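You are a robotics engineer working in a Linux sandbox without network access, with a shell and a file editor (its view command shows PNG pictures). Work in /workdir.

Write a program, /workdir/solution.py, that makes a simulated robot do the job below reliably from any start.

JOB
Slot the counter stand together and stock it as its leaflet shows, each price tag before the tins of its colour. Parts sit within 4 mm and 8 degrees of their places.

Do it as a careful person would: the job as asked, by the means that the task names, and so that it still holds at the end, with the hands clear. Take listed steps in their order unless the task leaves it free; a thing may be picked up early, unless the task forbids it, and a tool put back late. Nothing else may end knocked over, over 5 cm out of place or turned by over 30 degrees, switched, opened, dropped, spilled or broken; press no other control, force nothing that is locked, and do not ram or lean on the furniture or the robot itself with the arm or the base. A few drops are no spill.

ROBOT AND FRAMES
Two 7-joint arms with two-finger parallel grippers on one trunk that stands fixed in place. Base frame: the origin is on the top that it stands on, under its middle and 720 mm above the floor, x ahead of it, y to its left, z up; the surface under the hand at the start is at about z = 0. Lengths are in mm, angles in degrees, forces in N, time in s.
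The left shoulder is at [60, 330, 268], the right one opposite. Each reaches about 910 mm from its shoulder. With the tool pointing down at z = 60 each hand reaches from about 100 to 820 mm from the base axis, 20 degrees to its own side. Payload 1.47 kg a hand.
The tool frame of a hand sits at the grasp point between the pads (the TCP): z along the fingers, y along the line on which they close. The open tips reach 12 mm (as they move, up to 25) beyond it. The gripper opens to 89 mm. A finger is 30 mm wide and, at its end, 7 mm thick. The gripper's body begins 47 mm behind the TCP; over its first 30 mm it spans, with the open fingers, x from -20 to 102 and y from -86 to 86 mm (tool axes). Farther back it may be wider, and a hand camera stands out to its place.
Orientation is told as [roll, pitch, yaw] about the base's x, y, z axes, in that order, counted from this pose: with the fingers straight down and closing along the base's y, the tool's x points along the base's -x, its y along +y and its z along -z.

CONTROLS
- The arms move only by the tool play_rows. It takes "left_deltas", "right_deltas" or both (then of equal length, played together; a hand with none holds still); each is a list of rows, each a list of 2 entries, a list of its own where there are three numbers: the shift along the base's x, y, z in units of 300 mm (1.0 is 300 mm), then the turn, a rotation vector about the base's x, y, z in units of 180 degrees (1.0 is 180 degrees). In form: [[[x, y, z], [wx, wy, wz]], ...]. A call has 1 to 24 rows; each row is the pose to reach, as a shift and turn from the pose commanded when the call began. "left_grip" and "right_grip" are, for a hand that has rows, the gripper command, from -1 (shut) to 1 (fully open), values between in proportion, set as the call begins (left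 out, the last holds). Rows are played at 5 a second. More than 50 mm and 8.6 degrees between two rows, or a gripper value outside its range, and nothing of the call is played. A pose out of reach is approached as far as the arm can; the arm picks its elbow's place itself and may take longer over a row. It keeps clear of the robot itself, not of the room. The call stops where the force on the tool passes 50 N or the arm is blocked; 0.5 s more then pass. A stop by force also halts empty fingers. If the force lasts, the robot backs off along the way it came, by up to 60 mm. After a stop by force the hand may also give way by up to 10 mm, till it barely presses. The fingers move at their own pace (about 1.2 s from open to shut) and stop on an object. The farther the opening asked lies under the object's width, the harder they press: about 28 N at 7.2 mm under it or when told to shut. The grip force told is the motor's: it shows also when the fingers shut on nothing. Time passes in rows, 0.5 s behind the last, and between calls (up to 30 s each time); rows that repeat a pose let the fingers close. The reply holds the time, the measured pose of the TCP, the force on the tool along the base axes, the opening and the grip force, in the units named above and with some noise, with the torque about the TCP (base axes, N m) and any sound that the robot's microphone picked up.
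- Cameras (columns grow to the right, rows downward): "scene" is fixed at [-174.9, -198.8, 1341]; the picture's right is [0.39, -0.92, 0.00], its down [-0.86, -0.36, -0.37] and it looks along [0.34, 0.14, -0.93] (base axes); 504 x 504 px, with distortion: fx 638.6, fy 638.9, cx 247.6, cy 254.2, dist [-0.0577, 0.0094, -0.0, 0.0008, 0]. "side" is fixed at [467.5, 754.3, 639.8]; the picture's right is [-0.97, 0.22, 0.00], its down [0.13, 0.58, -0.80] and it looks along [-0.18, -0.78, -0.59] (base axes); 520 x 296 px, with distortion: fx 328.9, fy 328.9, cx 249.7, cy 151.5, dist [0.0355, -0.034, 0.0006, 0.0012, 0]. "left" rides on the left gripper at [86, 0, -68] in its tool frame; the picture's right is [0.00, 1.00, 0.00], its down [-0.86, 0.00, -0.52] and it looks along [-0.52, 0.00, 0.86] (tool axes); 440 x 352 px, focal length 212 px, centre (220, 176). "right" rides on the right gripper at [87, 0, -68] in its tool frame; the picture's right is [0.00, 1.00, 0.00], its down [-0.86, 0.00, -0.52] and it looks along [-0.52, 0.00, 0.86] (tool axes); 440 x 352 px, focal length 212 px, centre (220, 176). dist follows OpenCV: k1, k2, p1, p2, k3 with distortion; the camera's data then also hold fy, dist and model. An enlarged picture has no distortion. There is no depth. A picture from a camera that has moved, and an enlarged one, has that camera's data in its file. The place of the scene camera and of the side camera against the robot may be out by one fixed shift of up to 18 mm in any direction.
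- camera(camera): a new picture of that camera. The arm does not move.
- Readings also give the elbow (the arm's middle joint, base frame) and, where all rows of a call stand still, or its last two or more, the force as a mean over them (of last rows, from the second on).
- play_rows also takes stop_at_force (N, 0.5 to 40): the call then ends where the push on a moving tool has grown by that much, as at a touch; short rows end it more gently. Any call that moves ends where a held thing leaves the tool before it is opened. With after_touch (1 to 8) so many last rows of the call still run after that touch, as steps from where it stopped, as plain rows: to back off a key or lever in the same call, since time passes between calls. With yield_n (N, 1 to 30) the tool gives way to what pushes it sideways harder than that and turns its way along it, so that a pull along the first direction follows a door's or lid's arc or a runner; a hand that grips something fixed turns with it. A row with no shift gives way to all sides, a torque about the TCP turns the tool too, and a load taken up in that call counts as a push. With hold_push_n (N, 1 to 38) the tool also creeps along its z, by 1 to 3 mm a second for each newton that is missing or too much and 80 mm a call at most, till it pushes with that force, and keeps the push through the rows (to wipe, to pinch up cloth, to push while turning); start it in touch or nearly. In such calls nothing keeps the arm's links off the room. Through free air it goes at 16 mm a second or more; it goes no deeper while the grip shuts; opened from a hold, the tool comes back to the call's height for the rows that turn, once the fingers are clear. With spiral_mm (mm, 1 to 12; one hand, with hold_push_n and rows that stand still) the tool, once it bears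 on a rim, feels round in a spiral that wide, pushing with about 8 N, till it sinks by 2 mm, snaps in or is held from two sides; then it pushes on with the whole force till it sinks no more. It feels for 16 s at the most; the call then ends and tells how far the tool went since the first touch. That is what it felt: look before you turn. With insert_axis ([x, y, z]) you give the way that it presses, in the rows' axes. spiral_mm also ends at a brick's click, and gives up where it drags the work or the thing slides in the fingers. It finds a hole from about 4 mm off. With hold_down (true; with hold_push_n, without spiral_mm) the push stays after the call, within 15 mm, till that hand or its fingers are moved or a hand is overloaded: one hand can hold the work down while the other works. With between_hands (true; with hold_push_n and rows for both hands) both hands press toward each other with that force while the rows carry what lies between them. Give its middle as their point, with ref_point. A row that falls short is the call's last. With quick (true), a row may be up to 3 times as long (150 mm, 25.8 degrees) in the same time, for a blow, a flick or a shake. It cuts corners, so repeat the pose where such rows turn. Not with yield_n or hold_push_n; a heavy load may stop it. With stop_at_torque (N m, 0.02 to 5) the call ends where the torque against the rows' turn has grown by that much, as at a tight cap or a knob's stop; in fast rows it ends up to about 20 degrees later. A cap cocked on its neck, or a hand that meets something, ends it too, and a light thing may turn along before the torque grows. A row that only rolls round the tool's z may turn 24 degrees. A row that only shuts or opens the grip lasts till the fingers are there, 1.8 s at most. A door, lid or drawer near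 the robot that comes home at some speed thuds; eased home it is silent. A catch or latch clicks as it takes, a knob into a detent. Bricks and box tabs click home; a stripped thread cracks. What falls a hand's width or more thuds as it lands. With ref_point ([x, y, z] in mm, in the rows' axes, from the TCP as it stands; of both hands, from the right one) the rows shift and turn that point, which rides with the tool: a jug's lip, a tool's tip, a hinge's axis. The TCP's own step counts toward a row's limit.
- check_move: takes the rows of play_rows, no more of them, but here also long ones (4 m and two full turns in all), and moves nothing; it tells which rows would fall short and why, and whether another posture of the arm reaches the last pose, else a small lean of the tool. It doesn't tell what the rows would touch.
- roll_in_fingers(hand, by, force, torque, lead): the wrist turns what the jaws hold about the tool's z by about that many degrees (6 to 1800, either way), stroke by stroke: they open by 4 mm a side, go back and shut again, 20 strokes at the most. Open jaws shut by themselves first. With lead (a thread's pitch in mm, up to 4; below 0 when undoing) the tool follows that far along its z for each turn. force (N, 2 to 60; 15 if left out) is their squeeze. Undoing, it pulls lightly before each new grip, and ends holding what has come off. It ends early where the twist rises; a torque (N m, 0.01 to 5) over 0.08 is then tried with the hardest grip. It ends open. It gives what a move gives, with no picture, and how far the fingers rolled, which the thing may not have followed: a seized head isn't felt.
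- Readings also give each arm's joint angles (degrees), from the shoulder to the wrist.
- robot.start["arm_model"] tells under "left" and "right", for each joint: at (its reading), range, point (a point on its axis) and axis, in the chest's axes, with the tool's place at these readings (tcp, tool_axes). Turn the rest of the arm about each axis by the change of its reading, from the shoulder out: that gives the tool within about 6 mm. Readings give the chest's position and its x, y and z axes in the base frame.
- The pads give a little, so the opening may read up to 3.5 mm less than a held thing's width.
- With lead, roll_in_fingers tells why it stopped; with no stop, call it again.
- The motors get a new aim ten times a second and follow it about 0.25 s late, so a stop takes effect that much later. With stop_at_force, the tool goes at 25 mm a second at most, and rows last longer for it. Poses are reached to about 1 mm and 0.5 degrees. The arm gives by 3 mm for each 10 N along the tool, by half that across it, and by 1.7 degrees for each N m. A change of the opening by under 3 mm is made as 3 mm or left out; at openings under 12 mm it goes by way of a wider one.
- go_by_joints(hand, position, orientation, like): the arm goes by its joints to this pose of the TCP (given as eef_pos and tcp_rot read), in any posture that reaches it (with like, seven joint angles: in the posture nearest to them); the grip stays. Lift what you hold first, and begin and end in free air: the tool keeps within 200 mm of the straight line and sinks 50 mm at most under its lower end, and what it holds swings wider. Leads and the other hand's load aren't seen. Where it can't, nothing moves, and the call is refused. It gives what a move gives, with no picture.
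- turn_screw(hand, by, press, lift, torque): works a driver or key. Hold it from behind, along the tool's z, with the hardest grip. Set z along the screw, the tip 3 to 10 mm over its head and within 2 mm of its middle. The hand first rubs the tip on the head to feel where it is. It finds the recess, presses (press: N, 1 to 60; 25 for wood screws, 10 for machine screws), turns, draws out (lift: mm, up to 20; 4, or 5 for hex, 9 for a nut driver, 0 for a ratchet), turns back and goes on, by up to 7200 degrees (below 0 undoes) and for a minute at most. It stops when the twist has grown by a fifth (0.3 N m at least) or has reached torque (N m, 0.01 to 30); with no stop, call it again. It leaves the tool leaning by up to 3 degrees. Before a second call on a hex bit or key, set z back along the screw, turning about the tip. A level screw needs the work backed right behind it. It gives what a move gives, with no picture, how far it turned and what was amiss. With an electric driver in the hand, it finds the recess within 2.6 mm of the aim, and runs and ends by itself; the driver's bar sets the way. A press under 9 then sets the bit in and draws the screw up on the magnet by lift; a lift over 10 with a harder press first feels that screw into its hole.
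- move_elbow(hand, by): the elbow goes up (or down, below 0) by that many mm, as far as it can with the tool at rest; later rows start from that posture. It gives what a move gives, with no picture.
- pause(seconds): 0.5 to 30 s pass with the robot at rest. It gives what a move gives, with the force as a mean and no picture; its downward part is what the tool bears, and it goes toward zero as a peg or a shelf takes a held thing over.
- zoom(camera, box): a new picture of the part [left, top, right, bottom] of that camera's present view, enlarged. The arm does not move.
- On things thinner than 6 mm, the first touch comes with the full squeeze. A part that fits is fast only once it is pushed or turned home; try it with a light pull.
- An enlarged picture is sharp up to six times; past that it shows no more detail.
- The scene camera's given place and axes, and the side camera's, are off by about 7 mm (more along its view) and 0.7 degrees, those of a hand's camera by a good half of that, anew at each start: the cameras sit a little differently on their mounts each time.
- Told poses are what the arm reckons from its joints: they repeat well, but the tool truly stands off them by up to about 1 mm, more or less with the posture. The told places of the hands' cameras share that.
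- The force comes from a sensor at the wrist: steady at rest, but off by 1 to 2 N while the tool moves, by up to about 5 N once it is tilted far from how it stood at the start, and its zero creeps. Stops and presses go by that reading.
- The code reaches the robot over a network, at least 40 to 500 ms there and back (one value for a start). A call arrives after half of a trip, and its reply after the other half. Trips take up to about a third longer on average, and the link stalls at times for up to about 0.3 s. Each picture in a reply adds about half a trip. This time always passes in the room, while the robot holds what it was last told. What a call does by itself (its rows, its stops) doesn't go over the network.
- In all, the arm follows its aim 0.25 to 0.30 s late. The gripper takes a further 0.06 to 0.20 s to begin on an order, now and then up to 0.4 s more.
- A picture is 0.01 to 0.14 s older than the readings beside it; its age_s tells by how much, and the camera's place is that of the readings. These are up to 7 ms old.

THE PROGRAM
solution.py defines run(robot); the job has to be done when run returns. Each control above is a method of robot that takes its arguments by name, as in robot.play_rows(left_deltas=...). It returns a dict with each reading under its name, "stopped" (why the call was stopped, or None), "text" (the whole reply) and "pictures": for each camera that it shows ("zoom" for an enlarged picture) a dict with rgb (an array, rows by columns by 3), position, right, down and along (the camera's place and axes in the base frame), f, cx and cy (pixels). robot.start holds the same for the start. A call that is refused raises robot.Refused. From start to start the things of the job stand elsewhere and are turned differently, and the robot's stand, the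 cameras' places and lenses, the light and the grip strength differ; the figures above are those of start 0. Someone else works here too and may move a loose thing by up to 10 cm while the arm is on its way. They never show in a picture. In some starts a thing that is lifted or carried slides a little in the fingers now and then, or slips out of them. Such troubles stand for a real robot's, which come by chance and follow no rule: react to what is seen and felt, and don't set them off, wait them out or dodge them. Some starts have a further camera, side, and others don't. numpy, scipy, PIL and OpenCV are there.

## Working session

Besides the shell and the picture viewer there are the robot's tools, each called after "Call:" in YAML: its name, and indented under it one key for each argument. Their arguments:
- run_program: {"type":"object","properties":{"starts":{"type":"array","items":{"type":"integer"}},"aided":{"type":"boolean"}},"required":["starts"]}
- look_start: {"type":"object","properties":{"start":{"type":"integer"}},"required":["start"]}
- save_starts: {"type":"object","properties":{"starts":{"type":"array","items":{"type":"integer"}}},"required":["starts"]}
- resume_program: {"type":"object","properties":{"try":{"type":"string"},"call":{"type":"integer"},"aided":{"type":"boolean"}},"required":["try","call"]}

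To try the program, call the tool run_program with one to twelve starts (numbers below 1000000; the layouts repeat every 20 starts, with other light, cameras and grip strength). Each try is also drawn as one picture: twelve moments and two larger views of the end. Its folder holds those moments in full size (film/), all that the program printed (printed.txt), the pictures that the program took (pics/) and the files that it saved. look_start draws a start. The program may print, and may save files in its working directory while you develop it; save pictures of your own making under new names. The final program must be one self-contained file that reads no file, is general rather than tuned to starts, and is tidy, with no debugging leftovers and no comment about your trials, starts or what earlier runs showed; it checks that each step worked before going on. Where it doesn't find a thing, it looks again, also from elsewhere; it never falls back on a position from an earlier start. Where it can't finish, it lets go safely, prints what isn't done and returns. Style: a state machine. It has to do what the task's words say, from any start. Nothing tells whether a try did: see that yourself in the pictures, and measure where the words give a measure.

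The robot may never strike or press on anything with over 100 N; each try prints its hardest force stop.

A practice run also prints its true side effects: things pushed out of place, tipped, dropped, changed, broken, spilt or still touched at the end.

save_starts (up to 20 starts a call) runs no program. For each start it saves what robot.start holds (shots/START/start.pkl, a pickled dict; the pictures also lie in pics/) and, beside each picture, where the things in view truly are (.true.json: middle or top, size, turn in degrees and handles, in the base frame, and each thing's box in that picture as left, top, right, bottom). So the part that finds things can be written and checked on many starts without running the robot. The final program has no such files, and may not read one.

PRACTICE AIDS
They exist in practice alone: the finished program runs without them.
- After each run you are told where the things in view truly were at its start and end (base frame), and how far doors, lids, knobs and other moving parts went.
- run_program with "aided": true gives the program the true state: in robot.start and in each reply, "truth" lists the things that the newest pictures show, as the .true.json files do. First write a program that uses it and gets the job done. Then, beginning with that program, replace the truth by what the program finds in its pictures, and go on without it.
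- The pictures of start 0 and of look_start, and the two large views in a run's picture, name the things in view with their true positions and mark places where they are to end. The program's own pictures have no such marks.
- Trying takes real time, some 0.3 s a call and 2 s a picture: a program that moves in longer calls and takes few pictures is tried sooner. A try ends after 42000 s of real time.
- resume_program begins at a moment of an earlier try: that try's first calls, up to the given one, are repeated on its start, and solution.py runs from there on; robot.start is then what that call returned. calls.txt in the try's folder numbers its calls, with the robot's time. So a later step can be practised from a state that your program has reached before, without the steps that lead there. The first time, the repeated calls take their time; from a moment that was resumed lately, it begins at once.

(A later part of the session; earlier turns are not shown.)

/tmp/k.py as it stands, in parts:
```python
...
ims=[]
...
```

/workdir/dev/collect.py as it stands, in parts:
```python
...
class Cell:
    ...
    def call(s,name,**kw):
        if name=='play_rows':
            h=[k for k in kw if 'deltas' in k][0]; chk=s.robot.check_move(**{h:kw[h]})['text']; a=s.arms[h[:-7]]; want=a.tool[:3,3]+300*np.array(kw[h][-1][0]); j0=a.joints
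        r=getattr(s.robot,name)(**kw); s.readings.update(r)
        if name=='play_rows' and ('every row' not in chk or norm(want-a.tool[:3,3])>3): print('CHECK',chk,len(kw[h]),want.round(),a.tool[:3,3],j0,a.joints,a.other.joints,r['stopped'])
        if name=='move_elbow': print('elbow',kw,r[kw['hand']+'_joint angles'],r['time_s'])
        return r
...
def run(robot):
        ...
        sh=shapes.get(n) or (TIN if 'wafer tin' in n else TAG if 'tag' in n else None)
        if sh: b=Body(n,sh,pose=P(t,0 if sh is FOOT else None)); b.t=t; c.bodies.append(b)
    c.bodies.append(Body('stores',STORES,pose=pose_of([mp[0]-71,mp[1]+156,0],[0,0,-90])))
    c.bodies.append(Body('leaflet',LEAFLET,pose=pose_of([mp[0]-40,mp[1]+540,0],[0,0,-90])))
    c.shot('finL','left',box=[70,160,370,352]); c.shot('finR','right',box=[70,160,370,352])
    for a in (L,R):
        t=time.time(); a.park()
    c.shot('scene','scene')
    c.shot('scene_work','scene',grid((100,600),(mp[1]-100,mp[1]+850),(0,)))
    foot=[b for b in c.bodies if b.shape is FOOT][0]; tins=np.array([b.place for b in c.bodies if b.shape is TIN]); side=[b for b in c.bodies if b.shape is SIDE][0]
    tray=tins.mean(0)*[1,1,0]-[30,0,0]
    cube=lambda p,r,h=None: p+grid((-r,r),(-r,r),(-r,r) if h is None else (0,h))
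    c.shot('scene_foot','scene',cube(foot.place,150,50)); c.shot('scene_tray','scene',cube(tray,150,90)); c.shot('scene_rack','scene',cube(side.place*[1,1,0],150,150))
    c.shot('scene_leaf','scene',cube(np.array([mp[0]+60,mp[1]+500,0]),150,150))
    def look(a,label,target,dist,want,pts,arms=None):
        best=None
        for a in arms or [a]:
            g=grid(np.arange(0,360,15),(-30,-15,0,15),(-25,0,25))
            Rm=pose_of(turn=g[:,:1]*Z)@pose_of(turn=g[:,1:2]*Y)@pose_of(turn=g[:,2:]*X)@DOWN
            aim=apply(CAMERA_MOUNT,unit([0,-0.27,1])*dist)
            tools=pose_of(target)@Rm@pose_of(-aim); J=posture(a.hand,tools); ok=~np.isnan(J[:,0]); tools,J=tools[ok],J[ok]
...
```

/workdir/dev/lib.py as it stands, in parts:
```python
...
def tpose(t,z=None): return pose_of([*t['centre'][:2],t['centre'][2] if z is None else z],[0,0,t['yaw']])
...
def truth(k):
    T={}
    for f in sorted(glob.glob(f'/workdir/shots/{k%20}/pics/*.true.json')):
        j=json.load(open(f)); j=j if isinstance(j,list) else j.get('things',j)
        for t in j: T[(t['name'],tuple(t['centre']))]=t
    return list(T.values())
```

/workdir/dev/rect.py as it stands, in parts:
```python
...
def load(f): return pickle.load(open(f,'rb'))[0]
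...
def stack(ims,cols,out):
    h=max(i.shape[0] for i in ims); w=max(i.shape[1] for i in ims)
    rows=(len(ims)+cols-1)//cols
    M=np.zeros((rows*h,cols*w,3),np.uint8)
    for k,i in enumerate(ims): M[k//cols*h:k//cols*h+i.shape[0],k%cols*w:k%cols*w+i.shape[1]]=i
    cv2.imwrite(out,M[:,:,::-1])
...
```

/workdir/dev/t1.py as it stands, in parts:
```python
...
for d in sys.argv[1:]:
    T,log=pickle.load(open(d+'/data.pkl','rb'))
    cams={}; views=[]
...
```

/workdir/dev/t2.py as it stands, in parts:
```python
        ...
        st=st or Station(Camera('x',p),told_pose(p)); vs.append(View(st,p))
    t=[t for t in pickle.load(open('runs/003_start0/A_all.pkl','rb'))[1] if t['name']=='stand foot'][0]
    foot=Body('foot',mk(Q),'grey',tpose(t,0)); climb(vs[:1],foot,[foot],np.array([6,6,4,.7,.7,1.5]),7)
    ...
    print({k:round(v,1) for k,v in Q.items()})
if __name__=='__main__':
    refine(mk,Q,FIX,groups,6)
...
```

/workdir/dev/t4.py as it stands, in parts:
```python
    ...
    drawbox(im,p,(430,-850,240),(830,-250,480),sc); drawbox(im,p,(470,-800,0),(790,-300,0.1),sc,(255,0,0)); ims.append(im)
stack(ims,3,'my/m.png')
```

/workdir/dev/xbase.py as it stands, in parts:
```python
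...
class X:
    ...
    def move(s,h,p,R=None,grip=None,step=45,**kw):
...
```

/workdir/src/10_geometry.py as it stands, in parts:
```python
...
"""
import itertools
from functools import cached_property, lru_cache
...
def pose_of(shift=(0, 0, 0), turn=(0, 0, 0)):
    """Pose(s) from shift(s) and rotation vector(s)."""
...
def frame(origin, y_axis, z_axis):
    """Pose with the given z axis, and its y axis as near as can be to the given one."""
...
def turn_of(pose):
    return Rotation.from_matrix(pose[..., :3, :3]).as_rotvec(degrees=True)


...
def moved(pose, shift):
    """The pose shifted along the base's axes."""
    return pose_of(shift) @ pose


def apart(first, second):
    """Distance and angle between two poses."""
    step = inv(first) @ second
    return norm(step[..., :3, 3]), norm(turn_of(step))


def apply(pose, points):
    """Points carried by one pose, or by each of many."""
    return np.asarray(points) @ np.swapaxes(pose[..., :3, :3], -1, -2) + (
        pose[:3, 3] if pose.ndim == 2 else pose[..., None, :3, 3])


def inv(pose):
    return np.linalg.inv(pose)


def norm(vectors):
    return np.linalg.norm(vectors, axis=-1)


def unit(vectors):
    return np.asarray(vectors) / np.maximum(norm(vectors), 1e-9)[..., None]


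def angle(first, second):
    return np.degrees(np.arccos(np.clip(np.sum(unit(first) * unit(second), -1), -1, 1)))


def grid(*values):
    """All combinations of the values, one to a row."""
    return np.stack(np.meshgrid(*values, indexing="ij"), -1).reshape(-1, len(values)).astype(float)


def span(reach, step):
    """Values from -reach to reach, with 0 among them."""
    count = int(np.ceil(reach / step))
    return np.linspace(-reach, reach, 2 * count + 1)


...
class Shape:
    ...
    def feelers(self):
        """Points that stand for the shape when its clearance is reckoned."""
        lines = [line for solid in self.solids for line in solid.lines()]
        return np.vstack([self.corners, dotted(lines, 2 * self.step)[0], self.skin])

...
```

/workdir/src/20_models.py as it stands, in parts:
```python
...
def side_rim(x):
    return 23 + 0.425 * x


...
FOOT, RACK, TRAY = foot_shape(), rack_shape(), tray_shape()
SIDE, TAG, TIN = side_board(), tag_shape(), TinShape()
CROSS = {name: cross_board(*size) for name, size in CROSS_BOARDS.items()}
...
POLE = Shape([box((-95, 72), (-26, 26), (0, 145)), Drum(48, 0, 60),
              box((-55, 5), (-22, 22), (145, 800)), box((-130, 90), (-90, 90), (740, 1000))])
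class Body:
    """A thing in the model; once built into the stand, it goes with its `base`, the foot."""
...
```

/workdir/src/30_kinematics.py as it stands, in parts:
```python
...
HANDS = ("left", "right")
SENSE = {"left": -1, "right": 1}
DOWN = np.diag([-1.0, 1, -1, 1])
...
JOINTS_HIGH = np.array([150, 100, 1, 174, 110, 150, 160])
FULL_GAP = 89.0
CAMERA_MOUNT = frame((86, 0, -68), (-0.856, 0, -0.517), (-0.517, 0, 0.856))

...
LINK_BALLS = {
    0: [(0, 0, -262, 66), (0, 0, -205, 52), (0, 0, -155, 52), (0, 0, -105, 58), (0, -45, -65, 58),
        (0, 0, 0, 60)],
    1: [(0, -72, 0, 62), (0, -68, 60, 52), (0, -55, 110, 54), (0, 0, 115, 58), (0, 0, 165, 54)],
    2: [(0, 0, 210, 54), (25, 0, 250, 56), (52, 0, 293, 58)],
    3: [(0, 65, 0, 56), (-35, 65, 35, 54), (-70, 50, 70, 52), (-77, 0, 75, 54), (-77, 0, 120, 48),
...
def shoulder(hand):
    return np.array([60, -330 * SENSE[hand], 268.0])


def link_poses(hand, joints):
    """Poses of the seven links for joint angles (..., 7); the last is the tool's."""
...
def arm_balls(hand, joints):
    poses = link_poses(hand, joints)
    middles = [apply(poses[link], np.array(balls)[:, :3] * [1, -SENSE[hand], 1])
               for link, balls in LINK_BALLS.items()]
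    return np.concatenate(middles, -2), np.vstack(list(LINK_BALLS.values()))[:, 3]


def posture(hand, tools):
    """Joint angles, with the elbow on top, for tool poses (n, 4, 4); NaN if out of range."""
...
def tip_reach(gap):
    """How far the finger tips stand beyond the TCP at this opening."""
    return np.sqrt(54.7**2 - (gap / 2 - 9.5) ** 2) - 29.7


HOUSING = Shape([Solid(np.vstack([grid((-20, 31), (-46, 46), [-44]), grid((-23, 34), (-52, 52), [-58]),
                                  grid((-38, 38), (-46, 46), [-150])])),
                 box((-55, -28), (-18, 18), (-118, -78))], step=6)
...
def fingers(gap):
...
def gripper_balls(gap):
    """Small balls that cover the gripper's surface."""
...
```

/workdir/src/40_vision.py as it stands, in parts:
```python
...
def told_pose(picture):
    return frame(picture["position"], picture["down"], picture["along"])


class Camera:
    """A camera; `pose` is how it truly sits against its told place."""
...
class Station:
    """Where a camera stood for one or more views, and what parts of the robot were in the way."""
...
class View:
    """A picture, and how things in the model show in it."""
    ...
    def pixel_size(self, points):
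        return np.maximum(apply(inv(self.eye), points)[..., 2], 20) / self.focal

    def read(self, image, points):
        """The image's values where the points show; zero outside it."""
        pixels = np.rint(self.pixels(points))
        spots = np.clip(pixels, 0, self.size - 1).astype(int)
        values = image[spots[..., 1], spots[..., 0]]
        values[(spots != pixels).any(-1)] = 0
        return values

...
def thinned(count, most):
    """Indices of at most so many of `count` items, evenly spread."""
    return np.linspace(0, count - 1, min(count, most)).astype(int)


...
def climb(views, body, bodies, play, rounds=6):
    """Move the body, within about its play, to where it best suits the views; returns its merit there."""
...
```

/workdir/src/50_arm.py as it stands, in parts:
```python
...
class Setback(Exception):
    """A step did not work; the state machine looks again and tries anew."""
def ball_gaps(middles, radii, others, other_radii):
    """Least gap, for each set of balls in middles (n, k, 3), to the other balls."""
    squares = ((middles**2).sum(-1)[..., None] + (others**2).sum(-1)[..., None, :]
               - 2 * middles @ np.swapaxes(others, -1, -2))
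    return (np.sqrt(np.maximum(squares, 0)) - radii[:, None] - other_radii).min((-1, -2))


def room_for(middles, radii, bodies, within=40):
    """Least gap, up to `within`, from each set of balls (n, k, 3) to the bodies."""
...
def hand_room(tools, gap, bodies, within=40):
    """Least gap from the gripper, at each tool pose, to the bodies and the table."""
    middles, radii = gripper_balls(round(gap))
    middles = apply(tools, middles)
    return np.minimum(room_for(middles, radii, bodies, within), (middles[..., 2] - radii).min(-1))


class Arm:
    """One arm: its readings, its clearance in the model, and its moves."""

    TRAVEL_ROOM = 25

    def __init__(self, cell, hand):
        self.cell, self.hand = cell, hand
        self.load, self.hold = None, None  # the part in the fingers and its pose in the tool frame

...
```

```bash
cd /workdir && df -h . | tail -1 && python3 - <<'EOF'
s=open('src/50_arm.py').read()
a=s.index('class Arm:')
s=s[:a]+'''class Balls:
    """An arm's links as they stand in a camera's way."""

    def __init__(self, middles, radii):
        self.middles, self.radii = middles, radii

    def hides(self, eye, points, grown):
        rays, middles = unit(points - eye), self.middles - eye
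        nearest = np.clip(rays @ middles.T, 0, norm(points - eye)[:, None])[..., None] * rays[:, None]
        return (norm(nearest - middles) < self.radii + grown).any(-1)


class Arm:
    """One arm: its readings, its clearance in the model, and its moves."""

    TRAVEL_ROOM = 25
    RESTS = ([(swing, -45, 0, 105, 0, 120) for swing in (-35, 0)]
             + [(swing, -15, 0, 70, 0, 125) for swing in (-10, -35, -65, -95, -125)])

    def __init__(self, cell, hand):
        self.cell, self.hand = cell, hand
        self.load, self.hold = None, None  # the part in the fingers and its pose in the tool frame

    def reading(self, name):
        return np.array(self.cell.readings[f"{self.hand}_{name}"], float)

    @property
    def other(self):
        return next(arm for arm in self.cell.arms.values() if arm is not self)

    @property
    def tool(self):
        turn = Rotation.from_euler("xyz", self.reading("tcp_rot"), degrees=True)
        return pose_of(self.reading("eef_pos"), turn.as_rotvec(degrees=True)) @ DOWN

    @property
    def joints(self):
        return self.reading("joint angles")

    @property
    def gap(self):
        return float(np.clip(self.reading("finger_gap"), 0, FULL_GAP))

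    @property
    def force(self):
        return self.reading("ft_force")

    def screens(self):
        """The parts of this arm that may hide something."""
        return [Balls(*arm_balls(self.hand, self.joints))] + [
            Body("gripper", shape, pose=self.tool) for shape in (fingers(round(self.gap)), HOUSING)]

    # clearance

    def hand_balls(self, tools):
        """A few large balls round the gripper and its load."""
        balls = np.array([(0, 14, 0, 26), (0, -14, 0, 26), (0, 36, -48, 28), (0, -36, -48, 28),
                          (0, 0, -105, 54), (88, 0, -80, 24)], float)
        balls[:4, 1] += np.sign(balls[:4, 1]) * max(self.gap - 50, 0) * 0.6
        if self.load is not None:
            spots = grid(*(span(half - 14, 30) if half > 25 else [0] for half in self.load.shape.high))
            balls = np.vstack([balls, np.column_stack([apply(self.hold, spots), np.full(len(spots), 22)])])
        return apply(tools, balls[:, :3]), balls[:, 3]

    def balls(self, joints):
        """Balls round the whole arm, from its column to its load."""
        links, hand = arm_balls(self.hand, joints), self.hand_balls(link_poses(self.hand, joints)[-1])
        return np.concatenate([links[0], hand[0]], -2), np.concatenate([links[1], hand[1]])

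    def elbow_room(self, joints, other_joints):
        """Least gap, in each posture, to the other arm in the given one."""
        return ball_gaps(*self.balls(joints), *self.other.balls(other_joints)) - SELF_MARGIN

    def link_room(self, joints, bodies):
        """Least gap, in each posture, from the links to the bodies and from the hand to its own column."""
        middles, radii = self.balls(joints)
        column, links = len(LINK_BALLS[0] + LINK_BALLS[1]), sum(map(len, LINK_BALLS.values()))
        return np.minimum(room_for(middles[:, column:links], radii[column:links], bodies),
                          ball_gaps(middles[:, links:], radii[links:], middles[:, :column], radii[:column]))

    def room(self, joints, alone=False):
        """Least gap, in each posture, from the arm, its hand and its load to anything else."""
        tools, bodies = link_poses(self.hand, joints)[-1], self.cell.obstacles()
        room = np.minimum(self.link_room(joints, bodies), hand_room(tools, self.gap, bodies))
        if not alone:
            room = np.minimum(room, self.elbow_room(joints, self.other.joints))
        if self.load is not None:
            points = apply(tools @ self.hold, self.load.shape.feelers[::2])
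            room = np.minimum(room, np.minimum(room_for(points, 0, bodies), points[..., 2].min(-1)))
        return room

    # routes

    def stretch(self, start, end):
        """Postures, some 20 mm or 4 degrees of the tool apart, on the straight way in joint space."""
        tools = link_poses(self.hand, np.linspace(start, end, 11))[-1]
        shift, turn = apart(tools[:-1], tools[1:])
        return np.linspace(start, end, int(np.maximum(shift / 20, turn / 4).sum()) + 3)

    def route(self, goal, alone=False):
        """Postures that lead from here to the goal posture with room all round, or None."""
        ends = np.array([self.joints, goal])
        end_tools, end_room = link_poses(self.hand, ends)[-1], self.room(ends, alone)
        stops = list(ends)
        for tool, joints in zip(end_tools, ends):
            raised = posture(self.hand, moved(tool, np.outer((50, 110, 180, 260), Z)))
            stops += [stop for stop in raised if np.abs(stop - joints).max() < 70]
        for swing, roll in ((ends[0, 0], ends[0, 6]), (goal[0], goal[6]), (42, ends[0, 6]),
                            (42, goal[6]), (42, ends[:, 6].mean())):
            stops += [np.array([swing, -38, 0, 120, 0, 98, roll]), np.array([swing, -12, 0, 92, 0, 100, roll])]

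        @lru_cache(maxsize=None)
        def free(first, second):
            joints = self.stretch(stops[first], stops[second])
            need = np.full(len(joints), float(self.TRAVEL_ROOM))
            for tool, room in zip(end_tools, end_room):
                shift, turn = apart(tool, link_poses(self.hand, joints)[-1])
                need = np.minimum(need, min(0.7 * room, room - 2) + 0.08 * (shift + 2 * turn))
            return all((self.room(joints[start::3], alone) >= need[start::3]).all() for start in range(3))

        costs = np.abs((np.array(stops)[:, None] - stops) * [1.6, 1.4, 1, 1.4, 1, 1, 1])
        costs = costs.max(-1) + 0.2 * costs.sum(-1) + 15
        ways = [(0, *vias, 1) for count in range(4) for vias in itertools.permutations(range(2, len(stops)), count)]
        for way in sorted(ways, key=lambda way: costs[way[:-1], way[1:]].sum()):
            legs = list(zip(way[:-1], way[1:]))
            if all(free(*pair) for pair in legs[-1:] + legs[:-1]):
                return np.array(stops)[list(way)]
        return None

    # moves by the joints

    def follow(self, way):
        if way is None:
            raise Setback(f"the {self.hand} arm has no free way")
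        for start, end in zip(way[:-1], way[1:]):
            count = int(np.ceil(np.abs((end - start) / [55, 50, 60, 60, 90, 90, 170]).max()))
            for joints in np.linspace(start, end, count + 1)[1:]:
                tool = link_poses(self.hand, joints)[-1]
                turn = Rotation.from_matrix((tool @ DOWN)[:3, :3]).as_euler("xyz", degrees=True)
                reply = self.cell.call("go_by_joints", hand=self.hand, position=tool[:3, 3].tolist(),
                                       orientation=turn.tolist(), like=joints.tolist())
                if reply["stopped"] or apart(self.tool, tool)[0] > 8:
                    raise Setback(f"the {self.hand} arm was stopped on its way")

    def travel(self, goal, *later):
        """Go through free air to a posture; the other arm makes way, also for the later ones."""
        needed = np.array([goal, *later])
        if np.isnan(needed).any():
            raise Setback(f"a pose is out of the {self.hand} arm's reach")
        way = self.route(goal) if self.elbow_room(needed, self.other.joints).min() > self.TRAVEL_ROOM else None
        if way is None:
            way = self.route(goal, alone=True)
            if way is not None:
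                self.other.make_way(np.vstack([needed, *map(self.stretch, way[:-1], way[1:])]))
                way = self.route(goal)
        self.follow(way)

    def rests(self):
        """Drawn-in postures beside the work, with the wrist's roll as it is."""
        return np.array([(*rest, np.clip(self.joints[6], -140, 140)) for rest in self.RESTS])

    def make_way(self, postures):
        rooms = [min(self.other.elbow_room(postures, rest).min(), 60) for rest in self.rests()]
        self.park(np.argmax(rooms))

    def park(self, choice=0):
        if np.abs(self.rests()[choice] - self.joints).max() > 5:
            self.follow(self.route(self.rests()[choice]))

    def draw_in(self):
        """Bring the hand up and back to its own column, through the space that the arm fills."""
        out = self.tool[:3, 3] - shoulder(self.hand)
        swing = SENSE[self.hand] * np.degrees(np.arctan2(out[1], out[0]))
        self.follow(np.array([self.joints, [swing, *self.rests()[0, 1:]]]))

    # moves of the tool

    def play(self, tools, gap=None, **options):
        """Go through the tool poses, a row each; True if the robot stopped the move."""
        if gap is not None:
            options[f"{self.hand}_grip"] = float(np.clip(2 * gap / FULL_GAP - 1, -1, 1))
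        for first in range(0, len(tools), 22):
            here = self.tool
            rows = [[((tool[:3, 3] - here[:3, 3]) / 300).tolist(), (turn_of(tool @ inv(here)) / 180).tolist()]
                    for tool in tools[first:first + 22]]
            if self.cell.call("play_rows", **{f"{self.hand}_deltas": rows}, **options)["stopped"]:
                return True
            if apart(self.tool, tools[first:first + 22][-1])[0] > 8:
                raise Setback(f"the {self.hand} arm fell short of its way")
        return False

    def glide(self, tool, step=30, **options):
        """Go straight to the tool pose, `step` mm a row; True if the robot stopped the move."""
        here = self.tool
        shift, turn = tool[:3, 3] - here[:3, 3], turn_of(inv(here) @ tool)
        count = int(max(norm(shift) / step, norm(turn) / min(7.5, step))) + 1
        parts = np.arange(1, count + 1)[:, None] / count
        return self.play(moved(here @ pose_of(turn=parts * turn), parts * shift), **options)

    def settle(self, tool):
        """Take out what error is left after a move."""
        for _ in range(3):
            shift, turn = apart(self.tool, tool)
            if shift < 0.4 and turn < 0.2:
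                break
            self.glide(tool)

    def set_gap(self, gap):
        self.play([self.tool], gap)


'''
open('src/50_arm.py','w').write(s)
s=open('src/30_kinematics.py').read()
s=s.replace("FULL_GAP = 89.0\n","FULL_GAP, SELF_MARGIN = 89.0, 10.0\n")
open('src/30_kinematics.py','w').write(s)
EOF
grep CHECK runs/008_start*/printed.txt runs/007_start8/printed.txt | sed 's/no clear posture.*axes)//' | cut -c1-420
```

```text
/dev/vda        252G  1.7G   80G   2% /
runs/008_start11/printed.txt:CHECK left hand would fall short: row 6 (row 6: the arm would meet the other arm; short by 17.0 mm and 9.0 degrees;  6 [ 149. -204.  150.] [ 162.6 -196.6  146.7] [  22.4   10.4   45.5  121.7    9.3   52.9 -103.1] [ 58.   42.6  34.1  74.5 -21.8  94.  -70.4] [-168.6   49.2  166.   104.1  -12.6  123.7  170.1] None
runs/008_start28/printed.txt:CHECK left hand would fall short: row 7, 8 (row 7: the arm would meet the other arm; short by 6.0 mm and 1.0 degrees;  8 [ 206. -376.  164.] [ 244.5 -358.4  182.9] [ 36.3  17.4  22.9  93.3 -13.5  49.1 -90. ] [ 52.8  35.6  27.7  89.8 -30.7  32.1 -97.8] [-17.6 -45.7  -5.8 105.1  -4.7 120.3 150.8] None
runs/008_start28/printed.txt:CHECK left hand would fall short: row 2, 3 (row 2: the arm would meet the other arm; short by 33.0 mm and 3.0 degrees;  3 [ 166. -207.  159.] [ 227.9 -186.3  189. ] [ 32.8   7.4  44.6 119.6 -43.9  48.1 -37.1] [ 35.7  10.4  45.6 120.3 -48.2  46.  -34.1] [ -1.1 -47.1 -10.6 104.5  -9.4 121.7 144.7] None
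```

```bash
cd /workdir && cat > src/60_cell.py <<'EOF'
# -------------------------------------------------------------------- cell

class Cell:
    """The robot, its cameras, and the model of what stands round it."""

    def __init__(self, robot):
        self.robot, self.readings = robot, dict(robot.start)
        self.arms = {hand: Arm(self, hand) for hand in HANDS}
        self.cameras = {name: Camera(name, picture) for name, picture in robot.start["pictures"].items()}
        self.mounts = {hand: inv(arm.tool) @ self.cameras[hand].whole.eye for hand, arm in self.arms.items()}
        self.bodies = [Body("pole", POLE, pose=np.eye(4))]
        self.unseen = []  # space to keep out of until it has been looked at

    def call(self, control, **arguments):
        try:
            reply = getattr(self.robot, control)(**arguments)
        except self.robot.Refused as refusal:
            raise Setback(f"{control} was refused: {refusal}") from refusal
        self.readings.update(reply)
        for arm in self.arms.values():
            if arm.load is not None:
                arm.load.pose = arm.tool @ arm.hold
        return reply

    def known(self):
        return [body for body in self.bodies if body.own_pose is not None]

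    def obstacles(self):
        loads = [arm.load for arm in self.arms.values()]
        return [body for body in self.known() if body not in loads] + self.unseen

    def station(self, name):
        camera = self.cameras[name]
        if name in HANDS:
            camera.whole.station.pose = self.arms[name].tool @ self.mounts[name]
        return Station(camera, camera.whole.station.pose,
                       [screen for arm in self.arms.values() for screen in arm.screens()])

    def shoot(self, station, points=None, grain=0.5):
        """Up to four enlarged views that cover the points, at about `grain` mm a pixel or finer."""
        whole = station.camera.whole
        boxes = [np.r_[0, 0, whole.size]]
        if points is not None:
            pixels, margin = whole.pixels(points), 2 + 8 / whole.pixel_size(points.mean(0))
            low = np.clip(pixels.min(0) - margin, 0, whole.size)
            size = np.clip(pixels.max(0) + margin, 0, whole.size) - low
            zoom = np.clip(whole.pixel_size(points.mean(0)) / grain, 1, 6)
            counts = np.clip(np.ceil(size * zoom / whole.size - 0.2), 1, 2)
            half = whole.size * np.clip((size / counts / whole.size).max(), 1 / 6, 1) / 2
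            middles = np.clip(low + (grid(*map(np.arange, counts)) + 0.5) * size / counts, half, whole.size - half)
            boxes = np.hstack([middles - half, middles + half])
        return [View(station, self.call("zoom", camera=station.camera.name, box=box.tolist())["pictures"]["zoom"])
                for box in boxes]

    def viewpoints(self, arm, points, towards):
        """Postures from which the arm's camera sees the points, each with a cost, the best first."""
        middle = (points.min(0) + points.max(0)) / 2
        nearest = max(1.7 * norm(points - middle).max(), 190)
        ways = grid(np.arange(0, 360, 20), (15, 30, 45, 60))
        ways = np.vstack([Rotation.from_euler("ZY", ways, degrees=True).apply(Z), unit(towards)])
        offsets = np.vstack([ways * (nearest + more) for more in (0, 70, 160, 270)])
        bodies = [*self.known(), Balls(*arm_balls(arm.other.hand, arm.other.joints)), *arm.other.screens()[1:]]
        here = arm.tool @ self.mounts[arm.hand]
        into_tool = inv(self.mounts[arm.hand] @ pose_of(turn=10 * X))
        rolls = pose_of(turn=np.outer(np.arange(0, 360, 20), Z))
        joints, costs = [], []
        for index, offset in enumerate([here[:3, 3] - middle, *offsets]):
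            astray = angle(offset, np.array(towards)).min()
            if astray > 75:
                continue
            tools = frame(middle + offset, X, -offset) @ rolls @ into_tool if index else arm.tool[None]
            postures = posture(arm.hand, tools) if index else arm.joints[None]
            usable = ~np.isnan(postures[:, 0])
            if not usable.any():
                continue
            hidden = np.any([body.hides(middle + offset, points, -0.3) for body in bodies], 0)
            local = apply(inv(tools[usable] @ self.mounts[arm.hand]), points)
            beside = (np.abs(local[..., :2] / np.maximum(local[..., 2:], 1) + (0, 0.2)) > (1, 0.62)).any(-1)
            joints.append(postures[usable])
            costs.append(astray + 90 * (hidden | beside).mean(-1) + 0.03 * norm(offset) + 10 * bool(index)
                         + 0.05 * np.abs(postures[usable] - arm.joints).max(-1)
                         + 0.1 * angle(tools[usable, :3, 2], -Z))
        if not costs:
            return []
        joints, costs = np.vstack(joints), np.concatenate(costs)
        return [(costs[index], arm, joints[index]) for index in np.argsort(costs)]

    def look(self, points, towards, arms=None):
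        """Bring a hand's camera to where it sees the points, from about one of the directions."""
        choices = [choice for arm in arms or self.arms.values()
                   for choice in self.viewpoints(arm, points[thinned(len(points), 60)], towards)]
        tries = 0
        for _, arm, joints in sorted(choices, key=lambda choice: choice[0]):
            if np.array_equal(joints, arm.joints):
                return self.station(arm.hand)
            alone = arms is None or arm.other.load is None
            if tries < 5 and arm.room(joints[None], alone)[0] > 35:
                tries += 1
                if arm.route(joints, alone) is not None:
                    arm.travel(joints)
                    return self.station(arm.hand)
        raise Setback("no place to look from")


EOF
cat > src/70_grips.py <<'EOF'
# ------------------------------------------------------------------- grips

@dataclass
class Grips:
    """Ways to hold a shape: tool poses in its frame, its width between the pads, and costs."""
    poses: np.ndarray
    width: float
    play: float  # by how much the fingers stand wider before and after
    costs: np.ndarray


def grips_on(shape, turns, play, anchor, leans, offsets, depths, least_area):
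    """Grips with the pads across the shape's y axis, turned about its z axis by each of `turns`."""
    start = pose_of(turn=turns[0] * Z)
    corners = apply(inv(start), shape.corners)
    width, outline = np.ptp(corners[:, 1]), ConvexHull(corners[:, ::2]).equations
    face = grid(*(np.arange(low + 0.5, high) for low, high in zip(corners.min(0)[::2], corners.max(0)[::2])))
    face = np.insert(face[(face @ outline[:, :2].T + outline[:, 2] < 0).all(-1)], 1, 0, axis=1)
    poses, costs = [], []
    for lean, offset in itertools.product(leans, offsets):
        tool = pose_of(anchor, lean * Y) @ pose_of(offset * X) @ DOWN
        local = apply(inv(tool), face)
        under_pad = np.abs(local[:, 0]) < 14
        for depth in depths if under_pad.any() else ():
            tip = local[under_pad, 2].min() + depth
            touched = face[under_pad & (local[:, 2] < tip - 1)]
            if len(touched) >= least_area:
                lever = abs(touched[:, 0].mean() - face[:, 0].mean())
                poses.append(tool @ pose_of((tip - tip_reach(width)) * Z))
                costs.append(0.5 * lever + 0.25 * abs(lean) + 40 * least_area / len(touched))
    poses = pose_of(turn=np.outer(turns, Z))[:, None] @ np.array(poses)
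    return Grips(poses.reshape(-1, 4, 4), width, play, np.tile(costs, len(turns)))


@lru_cache(maxsize=None)
def grips_for(shape):
    if shape is TIN:
        return [grips_on(TIN, np.arange(0, 360, 18), 5, 38 * Z, span(54, 9), [0], (18, 24, 31, 38), 330)]
    if shape is TAG:
        return [grips_on(TAG, (0, 180), 6, 8 * Z, span(50, 10), span(12, 6), (8, 12, 16, 21, 27), 150),
                grips_on(TAG, (90, 270), 6, 0 * Z, np.arange(-175, 180, 10), span(21, 3), (7, 10, 13, 17, 22), 45)]
    anchor = (11, 0, side_rim(11) - 10) if shape is SIDE else (shape.high[2] - 10) * Z
    return [grips_on(shape, (0, 180), 8, anchor, span(50, 10), span(60, 15), (16, 22, 30, 37), 380)]


@dataclass
class Move:
    """How a part gets to a goal: by which arm and in which grip."""
    cost: float
    part: Body
    goal: np.ndarray
    arm: Arm
    grip: np.ndarray
    width: float
    play: float


def way_up(tools):
    """The steepest direction along the pads."""
    across = tools[..., :3, 1]
    return unit(Z - across * across[..., 2:])


def clear_height(shape, pose, bodies):
    """How far the shape has to be lifted from the pose to have room all round."""
    heights = np.arange(55, 240, 15)
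    rooms = room_for(apply(moved(pose, np.outer(heights, Z)), shape.feelers), 0, bodies)
    return heights[rooms < 20].max(initial=heights[0] - 15) + 15


def handicaps(arm, tools, gap, height, bodies):
    """What it costs to come down by `height` to each tool pose with that opening; inf if it can't be done."""
    _, firsts, repeats = np.unique(tools.reshape(-1, 16).round(1) + 0.0, axis=0,
                                   return_index=True, return_inverse=True)
    tools = tools[firsts]
    leans = angle(tools[:, :3, 2], -Z)
    costs = np.where(leans < 66, 0.1 * leans, np.inf)
    for lift in (0, height, height / 2):
        left = np.flatnonzero(costs < np.inf)
        if len(left):
            joints = posture(arm.hand, moved(tools[left], lift * way_up(tools[left])))
            costs[left[np.isnan(joints[:, 0])]] = np.inf
            left, joints = left[costs[left] < np.inf], joints[costs[left] < np.inf]
        for first in range(0, len(left), 200):
            some, postures = left[first:first + 200], joints[first:first + 200]
            others = np.max([arm.elbow_room(postures, rest) for rest in arm.other.rests()[2:]], 0)
            links = np.minimum(arm.link_room(postures, bodies), others) - 4
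            hand = hand_room(link_poses(arm.hand, postures)[-1], gap, bodies, 8) - 1
            costs[some] += np.where((links > 0) & (hand > 0), 20 * np.clip(1 - links / 30, 0, 1) ** 2
                                    + 50 * np.clip(1 - hand / 6, 0, 1) ** 2, np.inf)
    return costs[repeats.ravel()]


def best_move(arms, part, goals, bodies, by_ends=False):
    """The cheapest Move of the part to one of the goals (pose, cost) among the other bodies, or None."""
    poses, extras = (np.array(column) for column in zip(*goals))
    lifts = [clear_height(part.shape, pose, bodies) for pose in (part.pose, poses[0])]
    moves = []
    for arm, grips in itertools.product(arms, grips_for(part.shape)[:2 if by_ends else 1]):
        gap = grips.width + grips.play
        costs = grips.costs + handicaps(arm, part.pose @ grips.poses, gap, lifts[0], [*bodies, part])
        usable = np.flatnonzero(costs < np.inf)
        if len(usable):
            ends = (poses[:, None] @ grips.poses[usable]).reshape(-1, 4, 4)
            costs = handicaps(arm, ends, gap, lifts[1], bodies).reshape(len(poses), -1) + costs[usable] + extras[:, None]
            goal, grip = np.unravel_index(costs.argmin(), costs.shape)
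            moves.append(Move(costs.min(), part, poses[goal], arm, grips.poses[usable[grip]], grips.width, grips.play))
    return min((move for move in moves if move.cost < np.inf), key=lambda move: move.cost, default=None)


EOF
sed -i 's/^import itertools$/import itertools\nfrom dataclasses import dataclass/' src/10_geometry.py
cat > dev/t5.py <<'EOF'
exec(open('/workdir/dev/lib.py').read())
class R: start=pickle.load(open('shots/0/start.pkl','rb'))
c=Cell(R); L=c.arms['left']
for a,b in (([52.8,35.6,27.7,89.8,-30.7,32.1,-97.8],[-17.6,-45.7,-5.8,105.1,-4.7,120.3,150.8]),([35.7,10.4,45.6,120.3,-48.2,46.,-34.1],[-1.1,-47.1,-10.6,104.5,-9.4,121.7,144.7]),([58,42.6,34.1,74.5,-21.8,94,-70.4],[-168.6,49.2,166,104.1,-12.6,123.7,170.1])):
    m,r=L.balls(np.array(a)); n,q=L.other.balls(np.array(b)); D=norm(m[:,None]-n)-r[:,None]-q; print(D.min(),np.unravel_index(D.argmin(),D.shape))
for s in (TIN,TAG,SIDE,CROSS['header'],CROSS['front']):
    t=time.time(); print([(len(g.poses),g.width,g.costs.min().round()) for g in grips_for(s)],time.time()-t)
print(len(gripper_balls(13)[0]))
EOF
python3 dev/t5.py
```

```text
1.2090248592829909 (np.int64(37), np.int64(4))
-6.122051442252783 (np.int64(37), np.int64(6))
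10.924017931876591 (np.int64(37), np.int64(3))
[(880, np.float64(45.0), np.float64(13.0))] 0.004492282867431641
[(382, np.float64(10.0), np.float64(8.0)), (4352, np.float64(44.0), np.float64(10.0))] 0.08944272994995117
[(474, np.float64(5.0), np.float64(18.0))] 0.05965566635131836
[(520, np.float64(5.0), np.float64(15.0))] 0.14445281028747559
[(520, np.float64(5.0), np.float64(15.0))] 0.04114818572998047
1298
```

```bash
cd /workdir && cat > dev/t6.py <<'EOF'
exec(open('/workdir/dev/lib.py').read())
def loaddata(d):
    T,log=pickle.load(open(d+'/data.pkl','rb')); cams={}; V={}
    for l,c,p,r in log:
        if l[:3]=='fin': continue
        if c not in cams: cams[c]=Camera(c,p)
        V[l]=View(Station(cams[c],told_pose(p)),p)
    views=[v for l,v in V.items() if l.startswith('foot_')]
    t=[t for t in T if t['name']=='stand foot'][0]; foot=Body('foot',FOOT,'grey',tpose(t,0)); P0=foot.pose
    for v,pl in ((V['foot_left0'],6),(V['foot_right0'],6),(V['scene_foot'],20)):
        foot.pose=P0; climb([v],foot,[foot],np.array([pl,pl,4,.7,.7,1.5]),8); v.camera.pose=inv(v.station.pose)@P0@inv(foot.pose)@v.station.pose
    foot.pose=P0; play={foot:np.array([20,20,.1,.02,.02,5]),**{c:np.array([9,9,9,1,1,1]) for c in cams.values()}}
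    fit(views+[V['scene_foot']],[foot],[foot],play,(8,5,3,2,1,.7)); return T,V,foot
if __name__=='__main__':
    T,V,foot=loaddata('runs/008_start28')
    print([t for t in truth(8) if 'leaflet' in t['name']],[t for t in T if 'leaflet' in t['name']])
    L=pose_of([565,73,0],[0,0,-92]); ims=[]
    S=L@pose_of([0,-96,0],[54,0,0])
    for l in ('scene_work','foot_right1','foot_left2','rack'):
        v=V[l]; P=apply(S,grid(np.arange(-230,230,.65),np.arange(345,-15,-.65),[0])); im=v.read(v.rgb,P).reshape(708,-1,3).transpose(1,0,2).astype(np.uint8).copy()
        for u in range(-200,201,50): cv2.putText(im,f'|{u}',(int((u+230)/.65)-2,im.shape[0]-5),0,.4,(0,120,255))
        for w in range(0,340,50): cv2.putText(im,f'_{w}',(0,int((345-w)/.65)-1),0,.4,(0,120,255))
        ims.append(im)
    stack(ims,2,'my/m.png')
EOF
python3 dev/t6.py | cut -c1-600
```

```text
[{'name': 'counter stand leaflet', 'centre': [565.0, 73.0, 133.0], 'size': [420.0, 193.0, 265.0], 'yaw': -92.0, 'tilt': 0, 'foot_top_z': [0.0, 265.0], 'box': [307, 39, 382, 186]}] []
```

View /workdir/my/m.png

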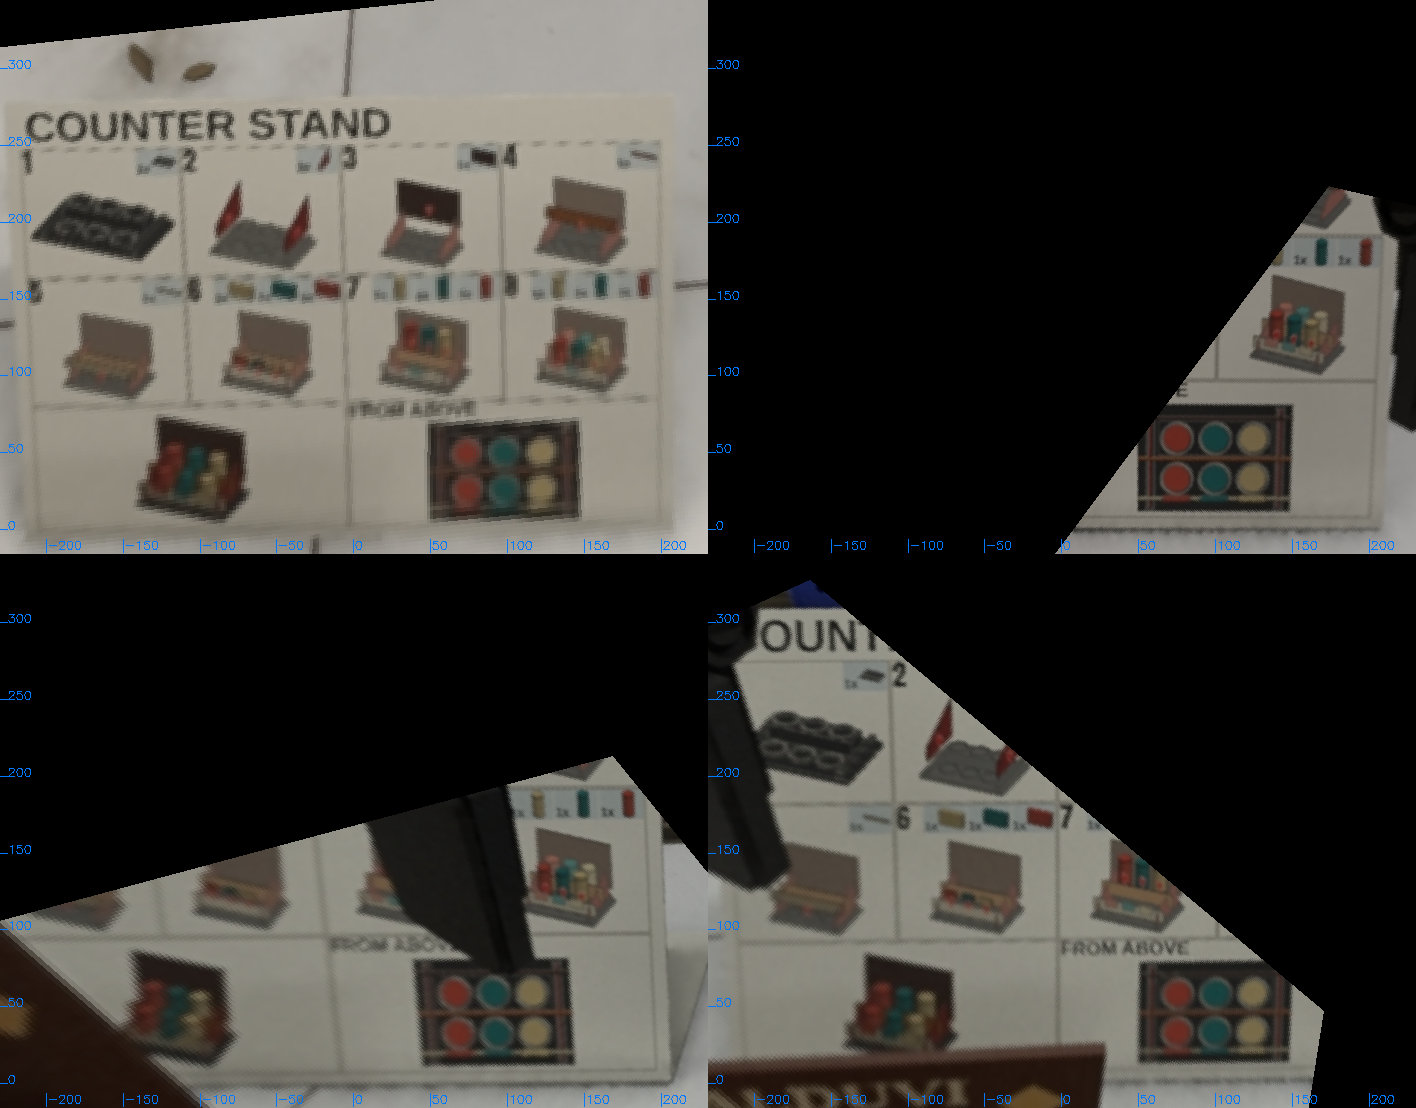

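```bash
cd /workdir && sed -i 's/pose_of(\[0,-96,0\],\[54,0,0\])/pose_of([0,-96.5,2],[62,0,0])/; s/np.arange(345,-15/np.arange(305,-15/; s/(345-w)/(305-w)/; s/range(0,340,50)/range(0,300,25)/' dev/t6.py && python3 dev/t6.py >/dev/null
```

```text
(no output)
```

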